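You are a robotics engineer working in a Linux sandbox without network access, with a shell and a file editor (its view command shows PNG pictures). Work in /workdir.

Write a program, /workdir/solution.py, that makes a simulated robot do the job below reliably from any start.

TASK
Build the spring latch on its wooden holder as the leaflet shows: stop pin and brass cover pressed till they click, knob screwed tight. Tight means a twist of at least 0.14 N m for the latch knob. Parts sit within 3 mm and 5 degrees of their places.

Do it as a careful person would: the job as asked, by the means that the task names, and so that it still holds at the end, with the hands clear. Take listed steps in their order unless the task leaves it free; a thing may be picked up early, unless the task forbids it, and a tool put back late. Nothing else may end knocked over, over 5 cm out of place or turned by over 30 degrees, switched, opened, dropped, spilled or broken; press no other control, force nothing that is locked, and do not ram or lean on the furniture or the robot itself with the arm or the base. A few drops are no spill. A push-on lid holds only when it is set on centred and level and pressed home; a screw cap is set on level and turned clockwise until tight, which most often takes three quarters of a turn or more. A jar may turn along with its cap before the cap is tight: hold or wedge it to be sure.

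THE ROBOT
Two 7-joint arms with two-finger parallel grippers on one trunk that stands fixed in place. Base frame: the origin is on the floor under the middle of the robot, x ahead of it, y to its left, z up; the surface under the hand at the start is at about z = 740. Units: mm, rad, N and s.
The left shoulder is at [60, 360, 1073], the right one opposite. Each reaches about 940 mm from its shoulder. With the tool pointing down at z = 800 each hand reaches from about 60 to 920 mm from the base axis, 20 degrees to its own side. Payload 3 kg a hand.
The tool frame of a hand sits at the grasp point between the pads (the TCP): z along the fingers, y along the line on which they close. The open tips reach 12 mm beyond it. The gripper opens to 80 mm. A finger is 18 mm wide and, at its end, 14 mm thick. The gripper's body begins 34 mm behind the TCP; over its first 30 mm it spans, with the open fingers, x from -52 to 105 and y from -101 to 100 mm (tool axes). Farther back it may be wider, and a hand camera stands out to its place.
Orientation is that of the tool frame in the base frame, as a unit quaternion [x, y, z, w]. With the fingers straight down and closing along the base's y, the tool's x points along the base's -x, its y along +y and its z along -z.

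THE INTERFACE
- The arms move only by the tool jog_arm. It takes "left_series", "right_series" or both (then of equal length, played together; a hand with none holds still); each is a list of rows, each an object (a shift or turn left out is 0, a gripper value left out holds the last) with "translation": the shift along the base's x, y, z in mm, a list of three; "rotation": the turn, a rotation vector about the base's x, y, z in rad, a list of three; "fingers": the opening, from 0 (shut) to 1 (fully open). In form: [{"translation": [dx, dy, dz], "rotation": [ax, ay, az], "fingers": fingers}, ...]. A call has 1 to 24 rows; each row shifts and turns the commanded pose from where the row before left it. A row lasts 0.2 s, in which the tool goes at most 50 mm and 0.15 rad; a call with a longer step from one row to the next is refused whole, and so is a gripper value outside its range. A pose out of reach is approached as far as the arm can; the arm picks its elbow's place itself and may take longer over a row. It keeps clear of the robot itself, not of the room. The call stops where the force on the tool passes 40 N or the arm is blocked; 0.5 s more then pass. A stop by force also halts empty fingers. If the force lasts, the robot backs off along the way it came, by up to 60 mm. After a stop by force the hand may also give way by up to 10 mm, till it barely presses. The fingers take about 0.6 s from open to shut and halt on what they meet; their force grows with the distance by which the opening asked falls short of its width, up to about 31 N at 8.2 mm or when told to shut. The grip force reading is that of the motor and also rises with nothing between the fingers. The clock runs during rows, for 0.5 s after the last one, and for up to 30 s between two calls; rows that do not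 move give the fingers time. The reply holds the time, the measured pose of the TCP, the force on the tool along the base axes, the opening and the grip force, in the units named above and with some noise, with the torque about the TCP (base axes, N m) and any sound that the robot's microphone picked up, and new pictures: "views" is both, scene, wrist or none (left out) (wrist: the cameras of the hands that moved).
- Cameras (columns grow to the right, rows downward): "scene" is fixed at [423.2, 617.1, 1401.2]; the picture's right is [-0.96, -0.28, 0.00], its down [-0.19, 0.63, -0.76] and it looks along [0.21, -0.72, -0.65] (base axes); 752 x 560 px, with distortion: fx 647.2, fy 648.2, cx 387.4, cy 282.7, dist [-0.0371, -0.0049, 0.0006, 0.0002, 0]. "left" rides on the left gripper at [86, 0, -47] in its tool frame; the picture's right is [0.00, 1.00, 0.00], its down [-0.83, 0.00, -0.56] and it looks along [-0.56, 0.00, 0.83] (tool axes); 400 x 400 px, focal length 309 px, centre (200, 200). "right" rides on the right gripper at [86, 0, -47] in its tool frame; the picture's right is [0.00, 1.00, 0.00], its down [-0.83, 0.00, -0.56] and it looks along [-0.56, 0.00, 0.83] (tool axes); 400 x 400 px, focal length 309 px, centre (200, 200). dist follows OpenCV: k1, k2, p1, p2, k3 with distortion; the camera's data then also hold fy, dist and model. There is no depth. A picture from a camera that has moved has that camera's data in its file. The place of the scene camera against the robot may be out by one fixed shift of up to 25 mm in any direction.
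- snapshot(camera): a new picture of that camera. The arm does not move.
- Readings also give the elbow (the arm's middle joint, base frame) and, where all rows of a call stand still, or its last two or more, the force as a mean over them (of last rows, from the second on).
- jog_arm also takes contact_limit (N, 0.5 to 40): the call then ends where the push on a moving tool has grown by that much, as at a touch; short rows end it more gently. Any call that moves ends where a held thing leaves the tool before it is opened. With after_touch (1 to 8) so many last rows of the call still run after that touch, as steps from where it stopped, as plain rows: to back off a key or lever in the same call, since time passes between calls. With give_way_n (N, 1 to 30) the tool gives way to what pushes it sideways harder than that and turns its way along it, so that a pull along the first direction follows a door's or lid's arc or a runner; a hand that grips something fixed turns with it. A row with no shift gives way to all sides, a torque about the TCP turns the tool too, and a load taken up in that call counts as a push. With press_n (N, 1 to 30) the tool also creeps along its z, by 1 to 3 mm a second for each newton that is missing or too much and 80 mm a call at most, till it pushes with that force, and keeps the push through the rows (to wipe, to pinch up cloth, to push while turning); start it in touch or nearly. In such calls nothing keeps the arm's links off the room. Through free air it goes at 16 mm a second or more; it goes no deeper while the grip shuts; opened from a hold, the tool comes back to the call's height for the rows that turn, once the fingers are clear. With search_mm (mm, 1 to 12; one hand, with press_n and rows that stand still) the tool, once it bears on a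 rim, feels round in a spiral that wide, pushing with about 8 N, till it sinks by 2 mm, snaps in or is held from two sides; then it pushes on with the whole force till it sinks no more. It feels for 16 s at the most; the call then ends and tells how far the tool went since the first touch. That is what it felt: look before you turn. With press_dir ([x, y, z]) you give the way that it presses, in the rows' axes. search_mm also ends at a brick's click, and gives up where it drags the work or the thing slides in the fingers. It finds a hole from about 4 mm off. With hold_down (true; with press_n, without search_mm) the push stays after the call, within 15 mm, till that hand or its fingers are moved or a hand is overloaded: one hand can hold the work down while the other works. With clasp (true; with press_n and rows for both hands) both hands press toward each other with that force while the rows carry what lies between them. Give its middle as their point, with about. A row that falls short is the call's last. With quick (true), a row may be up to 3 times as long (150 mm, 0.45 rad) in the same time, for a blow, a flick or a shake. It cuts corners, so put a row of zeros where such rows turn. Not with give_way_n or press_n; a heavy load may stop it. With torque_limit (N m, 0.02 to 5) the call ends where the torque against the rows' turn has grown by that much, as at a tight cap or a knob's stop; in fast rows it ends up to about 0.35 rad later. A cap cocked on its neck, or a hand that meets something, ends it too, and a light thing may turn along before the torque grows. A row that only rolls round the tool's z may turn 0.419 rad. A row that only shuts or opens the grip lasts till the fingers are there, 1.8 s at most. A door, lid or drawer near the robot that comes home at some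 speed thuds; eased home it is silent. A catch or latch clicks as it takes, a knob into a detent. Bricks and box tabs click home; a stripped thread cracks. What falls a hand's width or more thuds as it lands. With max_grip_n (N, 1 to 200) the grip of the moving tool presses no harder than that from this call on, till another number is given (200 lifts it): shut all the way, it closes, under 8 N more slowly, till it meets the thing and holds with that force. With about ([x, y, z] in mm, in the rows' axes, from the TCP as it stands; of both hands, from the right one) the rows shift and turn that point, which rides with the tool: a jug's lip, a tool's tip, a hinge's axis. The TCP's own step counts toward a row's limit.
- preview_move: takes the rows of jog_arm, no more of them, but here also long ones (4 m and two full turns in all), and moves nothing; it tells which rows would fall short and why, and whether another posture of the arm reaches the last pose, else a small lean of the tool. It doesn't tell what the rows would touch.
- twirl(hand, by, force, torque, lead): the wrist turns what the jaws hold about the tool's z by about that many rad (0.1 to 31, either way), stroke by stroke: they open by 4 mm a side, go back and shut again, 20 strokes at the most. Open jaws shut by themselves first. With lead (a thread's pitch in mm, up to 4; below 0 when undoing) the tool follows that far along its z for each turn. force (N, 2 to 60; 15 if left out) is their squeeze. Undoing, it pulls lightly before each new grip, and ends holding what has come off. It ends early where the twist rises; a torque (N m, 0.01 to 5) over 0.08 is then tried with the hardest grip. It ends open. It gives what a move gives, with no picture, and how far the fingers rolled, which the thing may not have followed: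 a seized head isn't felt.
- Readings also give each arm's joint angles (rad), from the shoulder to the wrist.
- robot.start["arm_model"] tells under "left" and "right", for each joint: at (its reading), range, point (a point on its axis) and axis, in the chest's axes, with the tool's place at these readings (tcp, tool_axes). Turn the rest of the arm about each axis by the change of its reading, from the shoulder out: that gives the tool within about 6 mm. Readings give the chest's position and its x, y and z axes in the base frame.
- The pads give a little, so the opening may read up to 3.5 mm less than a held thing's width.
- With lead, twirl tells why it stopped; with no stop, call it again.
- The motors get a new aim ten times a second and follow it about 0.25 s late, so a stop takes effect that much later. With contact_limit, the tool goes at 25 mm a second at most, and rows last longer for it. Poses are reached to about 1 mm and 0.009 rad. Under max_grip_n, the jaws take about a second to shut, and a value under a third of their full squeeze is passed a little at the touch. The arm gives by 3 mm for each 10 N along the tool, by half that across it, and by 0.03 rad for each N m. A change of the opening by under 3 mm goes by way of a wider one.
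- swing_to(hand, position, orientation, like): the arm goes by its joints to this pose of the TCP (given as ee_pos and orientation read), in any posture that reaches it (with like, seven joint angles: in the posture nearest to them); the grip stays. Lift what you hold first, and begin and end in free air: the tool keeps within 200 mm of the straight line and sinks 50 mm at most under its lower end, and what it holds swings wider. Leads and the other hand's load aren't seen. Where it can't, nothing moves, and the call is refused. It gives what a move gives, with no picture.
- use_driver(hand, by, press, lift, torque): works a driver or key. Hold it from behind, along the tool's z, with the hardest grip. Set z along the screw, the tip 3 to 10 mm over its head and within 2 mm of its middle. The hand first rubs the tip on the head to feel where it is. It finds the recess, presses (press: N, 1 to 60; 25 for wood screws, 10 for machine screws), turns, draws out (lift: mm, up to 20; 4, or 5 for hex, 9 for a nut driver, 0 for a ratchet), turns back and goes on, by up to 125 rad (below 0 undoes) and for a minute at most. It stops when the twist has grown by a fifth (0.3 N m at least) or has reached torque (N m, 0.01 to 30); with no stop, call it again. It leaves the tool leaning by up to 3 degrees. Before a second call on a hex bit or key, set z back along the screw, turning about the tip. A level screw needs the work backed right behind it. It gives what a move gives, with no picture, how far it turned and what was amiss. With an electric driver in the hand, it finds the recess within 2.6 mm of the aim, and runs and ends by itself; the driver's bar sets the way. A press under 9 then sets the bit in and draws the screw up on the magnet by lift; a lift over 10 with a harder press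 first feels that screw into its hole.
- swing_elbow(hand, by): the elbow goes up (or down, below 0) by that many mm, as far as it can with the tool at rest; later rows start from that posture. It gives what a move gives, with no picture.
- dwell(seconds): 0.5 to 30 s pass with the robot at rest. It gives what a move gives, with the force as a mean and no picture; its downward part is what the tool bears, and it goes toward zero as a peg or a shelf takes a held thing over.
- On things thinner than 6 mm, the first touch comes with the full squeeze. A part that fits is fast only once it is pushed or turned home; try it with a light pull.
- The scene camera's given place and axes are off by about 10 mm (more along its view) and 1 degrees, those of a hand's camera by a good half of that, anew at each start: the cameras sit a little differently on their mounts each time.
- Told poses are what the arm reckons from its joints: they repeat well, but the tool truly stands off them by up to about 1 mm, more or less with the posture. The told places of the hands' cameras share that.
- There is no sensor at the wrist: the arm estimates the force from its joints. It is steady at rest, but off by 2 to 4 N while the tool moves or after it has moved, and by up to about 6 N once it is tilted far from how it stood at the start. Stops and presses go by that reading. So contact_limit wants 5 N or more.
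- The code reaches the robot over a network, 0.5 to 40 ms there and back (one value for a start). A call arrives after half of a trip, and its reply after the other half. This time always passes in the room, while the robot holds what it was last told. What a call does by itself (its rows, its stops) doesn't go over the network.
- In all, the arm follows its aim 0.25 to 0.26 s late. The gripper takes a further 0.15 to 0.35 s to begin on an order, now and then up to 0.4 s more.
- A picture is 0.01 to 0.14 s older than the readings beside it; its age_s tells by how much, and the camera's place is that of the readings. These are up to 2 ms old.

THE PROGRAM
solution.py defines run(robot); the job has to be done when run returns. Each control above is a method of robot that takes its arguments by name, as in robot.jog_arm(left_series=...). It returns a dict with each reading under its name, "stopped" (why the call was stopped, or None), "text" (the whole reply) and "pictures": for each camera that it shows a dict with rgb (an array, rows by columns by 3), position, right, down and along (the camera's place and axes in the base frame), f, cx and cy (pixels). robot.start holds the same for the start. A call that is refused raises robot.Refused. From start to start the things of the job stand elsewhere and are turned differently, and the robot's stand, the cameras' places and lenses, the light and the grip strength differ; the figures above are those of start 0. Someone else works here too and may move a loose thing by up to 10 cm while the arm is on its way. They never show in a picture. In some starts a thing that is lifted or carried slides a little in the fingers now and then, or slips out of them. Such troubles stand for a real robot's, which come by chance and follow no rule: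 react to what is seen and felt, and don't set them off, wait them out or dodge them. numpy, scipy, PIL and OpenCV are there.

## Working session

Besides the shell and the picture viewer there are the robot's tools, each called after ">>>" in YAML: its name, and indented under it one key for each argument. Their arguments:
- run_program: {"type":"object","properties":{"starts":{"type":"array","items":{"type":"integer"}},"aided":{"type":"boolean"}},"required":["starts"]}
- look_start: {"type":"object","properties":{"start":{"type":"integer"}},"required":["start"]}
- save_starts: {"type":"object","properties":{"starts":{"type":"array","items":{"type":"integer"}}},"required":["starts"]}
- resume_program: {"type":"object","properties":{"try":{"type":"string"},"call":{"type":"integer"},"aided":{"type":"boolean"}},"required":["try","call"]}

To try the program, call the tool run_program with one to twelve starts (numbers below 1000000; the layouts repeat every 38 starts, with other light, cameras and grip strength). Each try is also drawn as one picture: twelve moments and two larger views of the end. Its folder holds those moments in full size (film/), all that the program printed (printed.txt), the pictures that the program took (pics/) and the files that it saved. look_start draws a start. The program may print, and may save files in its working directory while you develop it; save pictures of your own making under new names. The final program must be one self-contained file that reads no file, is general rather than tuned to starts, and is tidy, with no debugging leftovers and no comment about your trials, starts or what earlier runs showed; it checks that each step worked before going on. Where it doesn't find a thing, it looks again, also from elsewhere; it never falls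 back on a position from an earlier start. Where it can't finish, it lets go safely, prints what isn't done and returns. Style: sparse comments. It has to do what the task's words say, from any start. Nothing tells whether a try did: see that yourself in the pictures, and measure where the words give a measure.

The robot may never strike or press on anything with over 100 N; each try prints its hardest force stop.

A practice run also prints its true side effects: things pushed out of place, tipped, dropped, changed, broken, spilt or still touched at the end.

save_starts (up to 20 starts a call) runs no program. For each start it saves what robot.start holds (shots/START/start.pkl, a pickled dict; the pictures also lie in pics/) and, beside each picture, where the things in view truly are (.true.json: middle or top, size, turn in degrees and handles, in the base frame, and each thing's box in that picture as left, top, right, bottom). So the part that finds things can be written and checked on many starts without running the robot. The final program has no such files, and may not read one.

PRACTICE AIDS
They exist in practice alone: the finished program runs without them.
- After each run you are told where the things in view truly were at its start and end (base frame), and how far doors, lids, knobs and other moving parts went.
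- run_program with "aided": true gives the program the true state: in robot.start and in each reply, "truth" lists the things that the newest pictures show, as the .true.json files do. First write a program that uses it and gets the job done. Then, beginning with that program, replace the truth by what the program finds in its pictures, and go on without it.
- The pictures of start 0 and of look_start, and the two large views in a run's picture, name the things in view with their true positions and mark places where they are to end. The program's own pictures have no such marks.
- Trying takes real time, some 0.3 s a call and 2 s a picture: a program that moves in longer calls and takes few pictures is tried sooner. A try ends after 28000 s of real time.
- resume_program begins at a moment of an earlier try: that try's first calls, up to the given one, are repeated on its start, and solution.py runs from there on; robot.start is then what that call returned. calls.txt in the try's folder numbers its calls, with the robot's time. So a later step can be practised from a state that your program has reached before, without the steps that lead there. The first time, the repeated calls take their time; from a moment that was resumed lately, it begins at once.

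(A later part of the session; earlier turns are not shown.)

View /workdir/dev/m1.png

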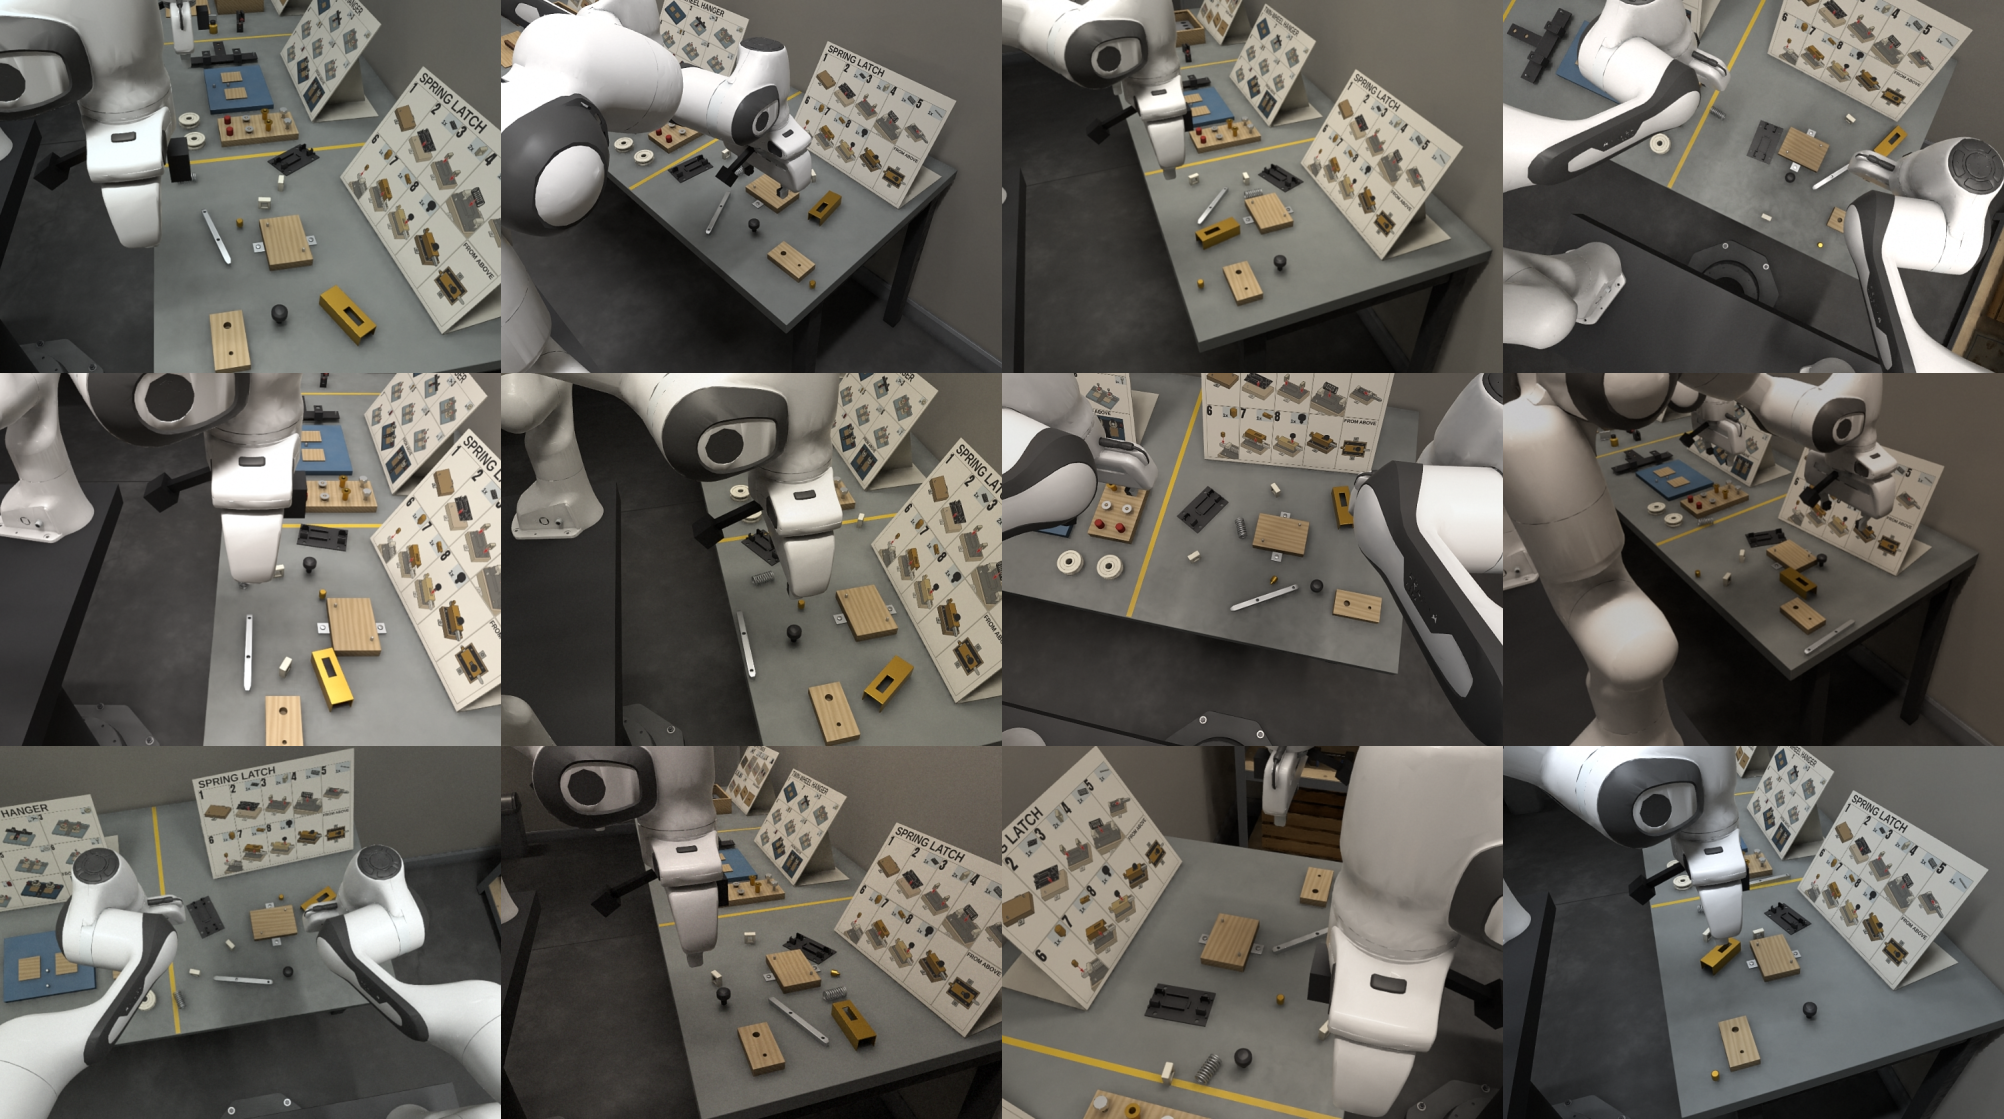

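```bash
cd /workdir; cat > dev/base.py <<'E'
import numpy as np, cv2, pickle, json
from scipy.spatial.transform import Rotation as Rot
DOWN=Rot.from_quat([0,1,0,0])
def ori(yaw=0,pitch=0):
    return Rot.from_euler('z',yaw,degrees=True)*Rot.from_euler('y',-pitch,degrees=True)*DOWN
class B:
    def __init__(s,robot):
        s.r=robot; s.o=robot.start; s.n=0; s.shots=[]
    def pose(s,h):
        return np.array(s.o[h+'_ee_pos'],float),Rot.from_quat(s.o[h+'_orientation'])
    def jog(s,h,rows,**k):
        s.o=s.r.jog_arm(**{h+'_series':rows},**k); return s.o
    def go(s,h,p=None,R=None,f=None,step=45,rstep=.14,**k):
        p0,R0=s.pose(h)
        d=np.zeros(3) if p is None else np.array(p,float)-p0
        w=np.zeros(3) if R is None else (R*R0.inv()).as_rotvec()
        n=max(1,int(np.ceil(max(np.linalg.norm(d)/step,np.linalg.norm(w)/rstep))))
        row={'translation':(d/n).tolist(),'rotation':(w/n).tolist()}
        if f is not None: row['fingers']=f/80
        while n>0:
            m=min(n,24); s.jog(h,[row]*m,**k); n-=m
            if s.o['stopped']: print('STOP',s.o['stopped']); break
        return s.o
    def snap(s,h,tag):
        o=s.r.snapshot(camera=h); pic=o['pictures'][h]
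        pic=dict(pic); pic['tag']=tag; pic['truth']=o.get('truth'); pic['hand']=h
        if h!='scene': pic['tcp']=s.o[h+'_ee_pos']; pic['quat']=s.o[h+'_orientation']; pic['width']=s.o[h+'_width']
        s.shots.append(pic); return pic
    def save(s,name='shots.pkl'):
        pickle.dump(s.shots,open(name,'wb'))
    def st(s,h,tag=''):
        o=s.o; print(tag,o['clock'],o[h+'_ee_pos'],np.round((Rot.from_quat(o[h+'_orientation'])*DOWN.inv()).as_euler('zyx',degrees=True),2),'F',o[h+'_force'],'T',o[h+'_wrist_torque'],'w',o[h+'_width'],o[h+'_gripper_force'],o['stopped'],{k:v for k,v in o.items() if not k.startswith(('left','right','chest')) and k not in('text','pictures','clock','stopped','truth','arm_model')})
CAM=np.array([86,0,-47.]); ALONG=np.array([-.563,0,.8265])
def aim(pt,R,dist):
    return np.array(pt,float)-R.apply(CAM+ALONG*dist)
E
cat > dev/e1.py <<'E'
def run(robot):
    b=B(robot)
    print(b.o.get('truth'))
    h='right'
    b.go('left',[450,400,1080])
    c=np.array([960,-26,873.]); ex=Rot.from_euler('z',-3,degrees=True)
    R=ori(-3,25)
    for v in (50,-75):
        for u in ((168,84,0,-84,-168) if v>0 else (-168,-84,0,84,168)):
            pt=c+ex.apply([.45*v,u,.89*v])
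            b.go(h,aim(pt,R,170),R); b.st(h)
            p=b.snap(h,f'leaf{u}_{v}')
    print(b.o['text'])
    print({k:v for k,v in p.items() if k!='rgb'})
    b.save()
E
cat dev/base.py dev/e1.py > solution.py
```

```text
(no output)
```

>>> run_program:
  starts: [22]
  aided: true

```text
start 22: the program ran to its end; ended at 14 s after 21 calls; force stops 0; side effects: none; picture: runs/004_start22/film.png
truly, at the start (base frame, mm): latch plate middle [752.0, 135.0, 749.0], turned -177.0 degrees; nylon guide middle [495.0, 133.0, 753.0], turned -27.0 degrees; nylon guide middle [721.0, 269.0, 753.0], turned 4.0 degrees; coil spring middle [664.0, 245.0, 751.0], turned -107.0 degrees; latch bar middle [559.0, -68.0, 746.0], turned -141.0 degrees; latch knob middle [612.0, 222.0, 760.0], turned -168.0 degrees; stop pin middle [582.0, 91.0, 750.0], turned -135.0 degrees; knob board middle [570.0, -215.0, 749.0], turned -90.0 degrees; nylon wheel middle [548.0, 350.0, 749.0], turned -90.0 degrees; rubber buffer middle [640.0, 349.0, 769.0], turned -90.0 degrees; nylon wheel middle [540.0, 445.0, 749.0], turned -90.0 degrees; rubber buffer middle [640.0, 401.0, 769.0], turned -90.0 degrees; axle washer middle [690.0, 349.0, 770.0], turned -90.0 degrees; axle washer middle [690.0, 401.0, 770.0], turned -90.0 degrees; leaflet middle [991.0, -26.0, 873.0], turned -93.0 degrees; brass bush middle [740.0, 349.0, 773.0], turned -90.0 degrees
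truly, at the end (base frame, mm): latch plate middle [752.0, 135.0, 749.0], turned -177.0 degrees; nylon guide middle [495.0, 133.0, 753.0], turned -27.0 degrees; nylon guide middle [721.0, 269.0, 753.0], turned 4.0 degrees; coil spring middle [664.0, 245.0, 751.0], turned -107.0 degrees; latch bar middle [559.0, -68.0, 746.0], turned -141.0 degrees; brass cover middle [491.0, -232.0, 754.0], turned -100.0 degrees; latch knob middle [612.0, 222.0, 760.0], turned -168.0 degrees; stop pin middle [582.0, 91.0, 750.0], turned -135.0 degrees; leaflet middle [991.0, -26.0, 873.0], turned -93.0 degrees; nylon wheel middle [540.0, 445.0, 749.0], turned -90.0 degrees; nylon wheel middle [548.0, 350.0, 749.0], turned -90.0 degrees; rubber buffer middle [640.0, 401.0, 769.0], turned -90.0 degrees; rubber buffer middle [640.0, 349.0, 769.0], turned -90.0 degrees; knob board middle [570.0, -215.0, 749.0], turned -90.0 degrees; axle washer middle [690.0, 401.0, 770.0], turned -90.0 degrees; axle washer middle [690.0, 349.0, 770.0], turned -90.0 degrees
  0.8597]), 'along': array([ 0.8585, -0.0451, -0.5108]), 'f': 309.4, 'cx': 200.0, 'cy': 200.0, 'age_s': 0.035, 'tag': 'leaf168_-75', 'truth': [{'name': 'latch plate', 'centre': [752.0, 135.0, 749.0], 'size': [110.0, 70.0, 19.0], 'yaw': -177.0, 'tilt': 0, 'foot_top_z': [740.0, 759.0]}, {'name': 'nylon guide', 'centre': [495.0, 133.0, 753.0], 'size': [12.0, 26.0, 26.0], 'yaw': -27.0, 'tilt': 0, 'foot_top_z': [740.0, 766.0]}, {'name': 'nylon guide', 'centre': [721.0, 269.0, 753.0], 'size': [12.0, 26.0, 26.0], 'yaw': 4.0, 'tilt': 0, 'foot_top_z': [740.0, 766.0]}, {'name': 'coil spring', 'centre': [664.0, 245.0, 751.0], 'size': [46.0, 22.0, 22.0], 'yaw': -107.0, 'tilt': 0, 'foot_top_z': [740.0, 762.0]}, {'name': 'latch bar', 'centre': [559.0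, -68.0, 746.0], 'size': [160.0, 12.0, 12.0], 'yaw': -141.0, 'tilt': 0, 'foot_top_z': [740.0, 752.0]}, {'name': 'latch knob', 'centre': [612.0, 222.0, 760.0], 'size': [28.0, 28.0, 40.0], 'yaw': -168.0, 'tilt': 0, 'foot_top_z': [740.0, 780.0]}, {'name': 'stop pin', 'centre': [582.0, 91.0, 750.0], 'size': [14.0, 14.0, 20.0], 'yaw': -135.0, 'tilt': 0, 'foot_top_z': [740.0, 760.0]}, {'name': 'leaflet', 'centre': [991.0, -26.0, 873.0], 'size': [420.0, 193.0, 265.0], 'yaw': -93.0, 'tilt': 0, 'foot_top_z': [740.0, 1005.0]}, {'name': 'nylon wheel', 'centre': [540.0, 445.0, 749.0], 'size': [56.0, 56.0, 18.0], 'yaw': -90.0, 'tilt': 0, 'foot_top_z': [740.0, 758.0]}, {'name': 'nylon wheel', 'centre': [548.0, 350.0, 749.0], 'size': [56.0, 56.0, 18.0], 'yaw': -90.0, 'tilt': 0, 'foot_top_z': [740.0, 758.0]}, {'name': 'rubber buffer', 'centre': [640.0, 401.0, 769.0], 'size': [18.0, 18.0, 19.0], 'yaw': -90.0, 'tilt': 0, 'foot_top_z': [760.0, 779.0]}, {'name': 'rubber buffer', 'centre': [640.0, 349.0, 769.0], 'size': [18.0, 18.0, 19.0], 'yaw': -90.0, 'tilt': 0, 'foot_top_z': [760.0, 779.0]}, {'name': 'knob board', 'centre': [570.0, -215.0, 749.0], 'size': [100.0, 56.0, 18.0], 'yaw': -90.0, 'tilt': 0, 'foot_top_z': [740.0, 758.0]}, {'name': 'axle washer', 'centre': [690.0, 401.0, 770.0], 'size': [22.0, 22.0, 2.0], 'yaw': -90.0, 'tilt': 0, 'foot_top_z': [769.0, 771.0]}, {'name': 'axle washer', 'centre': [690.0, 349.0, 770.0], 'size': [22.0, 22.0, 2.0], 'yaw': -90.0, 'tilt': 0, 'foot_top_z': [769.0, 771.0]}, {'name': 'axle bolt', 'centre': [790.0, 349.0, 765.0], 'size': [22.0, 19.0, 42.0], 'yaw': -70.0, 'tilt': 0, 'foot_top_z': [744.0, 786.0]}], 'hand': 'right', 'tcp': [874.0, -28.9, 886.7], 'quat': [0.026, 0.976, -0.006, 0.217], 'width': 80.1}
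```

```bash
cd /workdir; ls -R runs/004_start22; cat runs/004_start22/calls.txt; cut -c1-300 runs/004_start22/printed.txt; python3 - <<'E'
import pickle,cv2,numpy as np,glob
f=glob.glob('/workdir/runs/004_start22/**/shots.pkl',recursive=True)[0]
S=pickle.load(open(f,'rb'))
ims=[s['rgb'][::-1,::-1,::-1] for s in S]
cv2.imwrite('/workdir/dev/leaf.png',np.vstack([np.hstack(ims[:5]),np.hstack(ims[5:][::-1])]))
E
```

```text
runs/004_start22:
calls.txt
film
film.png
pics
printed.txt
shots.pkl
solution.py

runs/004_start22/film:
00_0s.png
01_0s.png
02_6s.png
03_6s.png
04_6s.png
05_6s.png
06_11s.png
07_11s.png
08_11s.png
09_11s.png
10_14s.png
11_14s.png

runs/004_start22/pics:
000_left.json
000_left.png
000_right.json
000_right.png
000_scene.json
000_scene.png
003_right.json
003_right.png
005_right.json
005_right.png
007_right.json
007_right.png
010_right.json
010_right.png
012_right.json
012_right.png
014_right.json
014_right.png
017_right.json
017_right.png
019_right.json
019_right.png
021_right.json
021_right.png
023_right.json
023_right.png
1 0.9 s jog_arm
2 3.1 s jog_arm
3 3.1 s snapshot
4 3.9 s jog_arm
5 3.9 s snapshot
6 4.6 s jog_arm
7 4.7 s snapshot
8 6.2 s jog_arm
9 6.2 s snapshot
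10 7.9 s jog_arm
11 8.0 s snapshot
12 10.3 s jog_arm
13 10.3 s snapshot
14 11.3 s jog_arm
15 11.3 s snapshot
16 12.5 s jog_arm
17 12.5 s snapshot
18 13.3 s jog_arm
19 13.3 s snapshot
20 14.0 s jog_arm
21 14.1 s snapshot
[{'name': 'latch plate', 'centre': [752.0, 135.0, 749.0], 'size': [110.0, 70.0, 19.0], 'yaw': -177.0, 'tilt': 0, 'foot_top_z': [740.0, 759.0]}, {'name': 'nylon guide', 'centre': [495.0, 133.0, 753.0], 'size': [12.0, 26.0, 26.0], 'yaw': -27.0, 'tilt': 0, 'foot_top_z': [740.0, 766.0]}, {'name': 'nylon
 3.1 [806.5, 27.2, 1000.5] [ -1.91 -14.24  -0.47] F [0.9, -2.1, -2.3] T [0.3, -0.08, 0.11] w 80.1 0.0 None {}
 3.9 [807.0, 25.9, 1001.0] [ -1.78 -14.36  -0.34] F [1.2, -1.5, -2.3] T [0.22, 0.08, 0.07] w 80.1 0.1 None {}
 4.6 [809.1, 24.8, 1000.4] [ -1.94 -14.69  -0.71] F [0.0, -1.7, -1.9] T [0.16, -0.08, 0.13] w 80.1 0.0 None {}
 6.2 [829.4, 0.3, 1000.2] [ -2.28 -16.67  -0.57] F [0.3, -0.5, -0.2] T [0.18, 0.04, 0.07] w 80.1 0.0 None {}
 7.9 [923.8, -192.7, 998.1] [ -2.88 -24.82  -1.34] F [0.7, 0.0, 0.0] T [0.19, 0.02, 0.08] w 80.1 0.1 None {}
 10.3 [871.1, -189.6, 887.0] [ -3.4  -25.14  -1.58] F [-0.9, -0.1, -0.6] T [0.18, -0.14, -0.06] w 80.1 0.1 None {}
 11.3 [873.7, -106.6, 886.4] [ -3.52 -24.91  -1.6 ] F [-0.1, -1.4, -0.5] T [0.28, -0.13, 0.16] w 80.1 0.0 None {}
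 12.5 [875.1, -32.9, 887.1] [ -3.37 -24.92  -1.45] F [1.2, 0.3, -0.2] T [0.03, -0.03, 0.0] w 80.1 0.0 None {}
 13.3 [875.1, -31.5, 886.8] [ -3.37 -25.03  -1.45] F [1.8, 0.2, 0.3] T [0.18, 0.04, 0.05] w 80.1 0.0 None {}
 14.0 [874.0, -28.9, 886.7] [ -3.37 -25.03  -1.45] F [0.1, -0.4, 0.5] T [0.21, 0.04, -0.02] w 80.1 0.0 None {}
clock: 14.0
left_ee_pos: [449.6, 399.9, 1079.9]
left_orientation: [0.0, 1.0, 0.0, 0.0]
left_force: [-0.5, 0.0, 0.5]
left_wrist_torque: [-0.11, 0.03, 0.1]
left_width: 80.1
left_gripper_force: 0.0
left_joint angles: [-0.026, -0.489, -0.07, 2.538, -0.037, 1.091, -0.072]
left_elbow: [-16.1, 364.0, 1391.0]
right_ee_pos: [874.0, -28.9, 886.7]
right_orientation: [0.026, 0.976, -0.006, 0.217]
right_force: [0.1, -0.4, 0.5]
right_wrist_torque: [0.21, 0.04, -0.02]
right_width: 80.1
right_gripper_force: 0.0
right_joint angles: [0.475, 1.347, -0.194, 0.497, -0.03, 0.918, 0.536]
right_elbow: [357.0, -225.0, 1064.0]
right hand out of reach, approached as far as the arm can: row 1 (row 1: the arm is stretched; short by 42.0 mm and 0.0 rad)
right joints allow a turn about the tool's z of: [1.571, -4.189]
chest position: [-0.2, -0.0, 1072.8]
chest axes: [[1.0, 0.0, 0.0001], [0.0, 1.0, 0.0], [-0.0001, 0.0, 1.0]]
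{'position': array([777.2, -23.6, 893.2]), 'right': array([0.053 , 0.9986, 0.001 ]), 'down': array([ 0.51  , -0.0279,  0.8597]), 'along': array([ 0.8585, -0.0451, -0.5108]), 'f': 309.4, 'cx': 200.0, 'cy': 200.0, 'age_s': 0.035, 'tag': 'leaf168_-75', 'truth': [{'name': 'latch plate', 'centre': [752.0
```

View /workdir/dev/leaf.png

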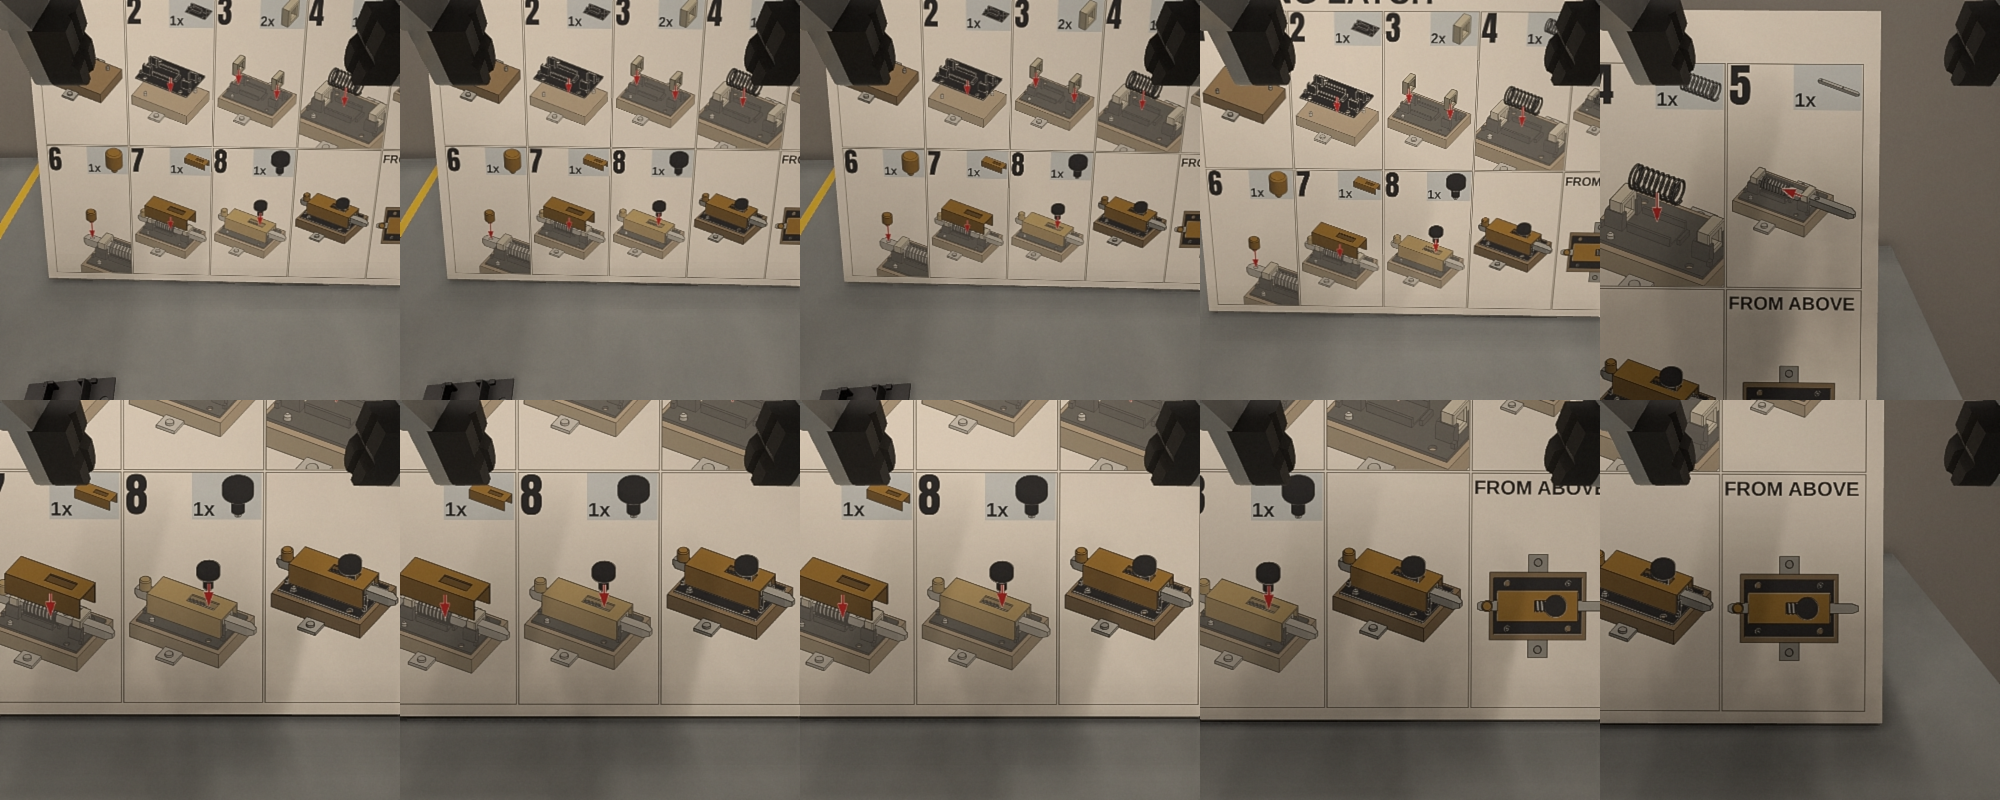

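View /workdir/runs/004_start22/film.png

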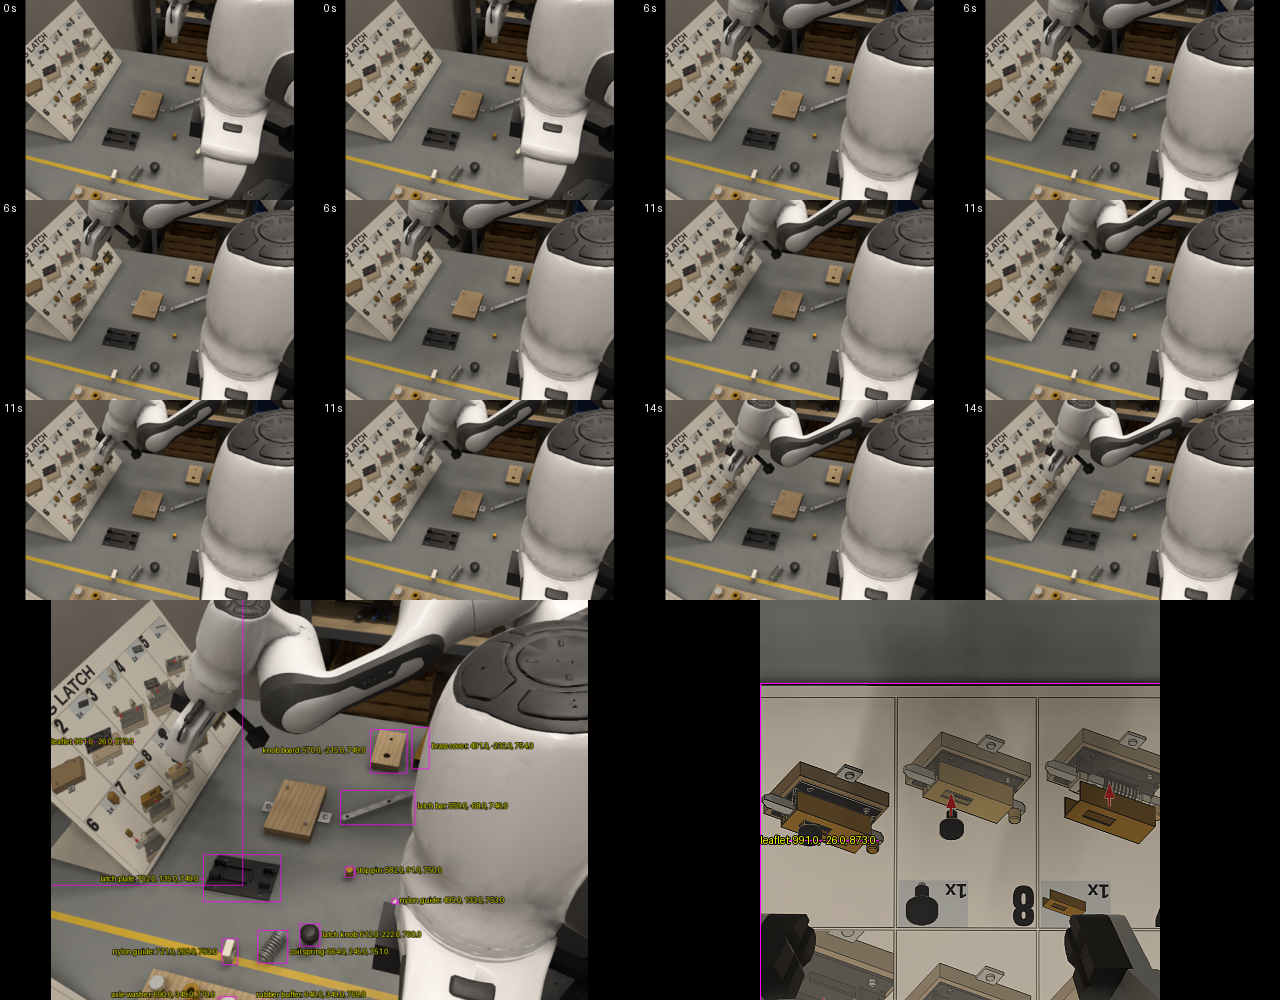

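```bash
cd /workdir; cat > dev/e2.py <<'E'
def run(robot):
    b=B(robot)
    T=b.o['truth']
    c=np.array([960,-26,873.]); ex=Rot.from_euler('z',-3,degrees=True)
    for h,o,us,yaw in (('left','right',(160,80,0),-10),('right','left',(-80,-160),10)):
        b.go(o,[450,400 if o=='left' else -400,1080],DOWN)
        R=ori(yaw,38)
        b.go(h,[750,100 if h=='left' else -100,1000],R)
        for v in (35,-85):
            for u in us:
                pt=c+ex.apply([.45*v,u,.89*v])
                b.go(h,aim(pt,R,135),R); b.st(h)
                p=b.snap(h,f'leaf{u}_{v}')
        b.go(h,[750,100 if h=='left' else -100,1000],R)
    b.save()
E
cat dev/base.py dev/e2.py > solution.py
```

```text
(no output)
```

>>> run_program:
  starts: [22]
  aided: true

```text
start 22: the program ran to its end; ended at 27 s after 26 calls; force stops 0; side effects: none; picture: runs/005_start22/film.png
truly, at the start (base frame, mm): latch plate middle [752.0, 135.0, 749.0], turned -177.0 degrees; nylon guide middle [495.0, 133.0, 753.0], turned -27.0 degrees; nylon guide middle [721.0, 269.0, 753.0], turned 4.0 degrees; coil spring middle [664.0, 245.0, 751.0], turned -107.0 degrees; latch bar middle [559.0, -68.0, 746.0], turned -141.0 degrees; latch knob middle [612.0, 222.0, 760.0], turned -168.0 degrees; stop pin middle [582.0, 91.0, 750.0], turned -135.0 degrees; knob board middle [570.0, -215.0, 749.0], turned -90.0 degrees; nylon wheel middle [548.0, 350.0, 749.0], turned -90.0 degrees; rubber buffer middle [640.0, 349.0, 769.0], turned -90.0 degrees; nylon wheel middle [540.0, 445.0, 749.0], turned -90.0 degrees; rubber buffer middle [640.0, 401.0, 769.0], turned -90.0 degrees; axle washer middle [690.0, 349.0, 770.0], turned -90.0 degrees; axle washer middle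 [690.0, 401.0, 770.0], turned -90.0 degrees; leaflet middle [991.0, -26.0, 873.0], turned -93.0 degrees; brass bush middle [740.0, 349.0, 773.0], turned -90.0 degrees
truly, at the end (base frame, mm): latch plate middle [752.0, 135.0, 749.0], turned -177.0 degrees; nylon guide middle [721.0, 269.0, 753.0], turned 4.0 degrees; coil spring middle [664.0, 245.0, 751.0], turned -107.0 degrees; latch bar middle [559.0, -68.0, 746.0], turned -141.0 degrees; brass cover middle [491.0, -232.0, 754.0], turned -100.0 degrees; latch knob middle [612.0, 222.0, 760.0], turned -168.0 degrees; stop pin middle [582.0, 91.0, 750.0], turned -135.0 degrees; leaflet middle [991.0, -26.0, 873.0], turned -93.0 degrees; knob board middle [570.0, -215.0, 749.0], turned -90.0 degrees; rubber buffer middle [640.0, 349.0, 769.0], turned -90.0 degrees; axle washer middle [690.0, 349.0, 770.0], turned -90.0 degrees; brass bush middle [740.0, 349.0, 773.0], turned -90.0 degrees; axle board middle [715.0, 375.0, 756.0], turned -90.0 degrees
 6.5 [948.9, 138.7, 961.7] [-12.46 -37.4   -7.76] F [-0.6, -2.1, -2.7] T [0.11, -0.2, 0.04] w 80.1 0.1 None {}
 7.4 [946.7, 129.6, 962.0] [-12.32 -37.68  -7.63] F [-1.7, -0.5, -1.5] T [0.01, -0.22, -0.23] w 80.1 0.0 None {}
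 8.3 [944.4, 120.7, 961.6] [-12.29 -37.53  -7.6 ] F [-0.8, -0.4, -2.4] T [0.04, -0.23, -0.17] w 80.1 0.0 None {}
 9.8 [898.6, 141.4, 856.0] [-12.91 -37.58  -8.31] F [0.3, -1.9, -1.0] T [0.11, -0.08, -0.17] w 80.1 0.1 None {}
 11.0 [894.5, 61.1, 853.0] [-12.4  -37.07  -7.33] F [-0.4, 0.3, -0.2] T [-0.08, -0.03, -0.14] w 80.1 0.0 None {}
 12.1 [891.1, 1.1, 854.4] [-12.44 -37.29  -7.74] F [-0.7, -1.1, -0.9] T [0.08, 0.01, 0.01] w 80.1 0.1 None {}
 21.4 [939.8, -112.6, 961.1] [ 12.58 -37.28   7.79] F [0.3, 0.2, 0.7] T [0.18, 0.03, 0.03] w 80.1 0.1 None {}
 22.5 [936.9, -192.8, 961.3] [ 12.91 -37.62   7.94] F [0.4, 0.1, 0.0] T [0.17, -0.06, 0.03] w 80.1 0.0 None {}
 23.9 [885.5, -109.6, 854.0] [ 12.76 -37.29   7.6 ] F [-0.9, -1.4, 0.3] T [0.29, -0.2, 0.21] w 80.1 0.1 None {}
 25.0 [882.4, -189.6, 854.4] [ 12.4  -37.31   7.61] F [-0.4, -0.2, -0.3] T [0.2, -0.02, 0.02] w 80.1 0.2 None {}
```

```bash
cd /workdir; python3 - <<'E'
import pickle,cv2,numpy as np,glob
S=pickle.load(open('/workdir/runs/005_start22/shots.pkl','rb'))
ims=[cv2.resize(s['rgb'][::-1,::-1,::-1][60:],None,fx=2.2,fy=2.2,interpolation=cv2.INTER_CUBIC) for s in S]
cv2.imwrite('/workdir/dev/leaf.png',np.vstack([np.hstack([ims[1],ims[6]]),np.hstack([ims[7],ims[3]])]))
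E
```

```text
(no output)
```

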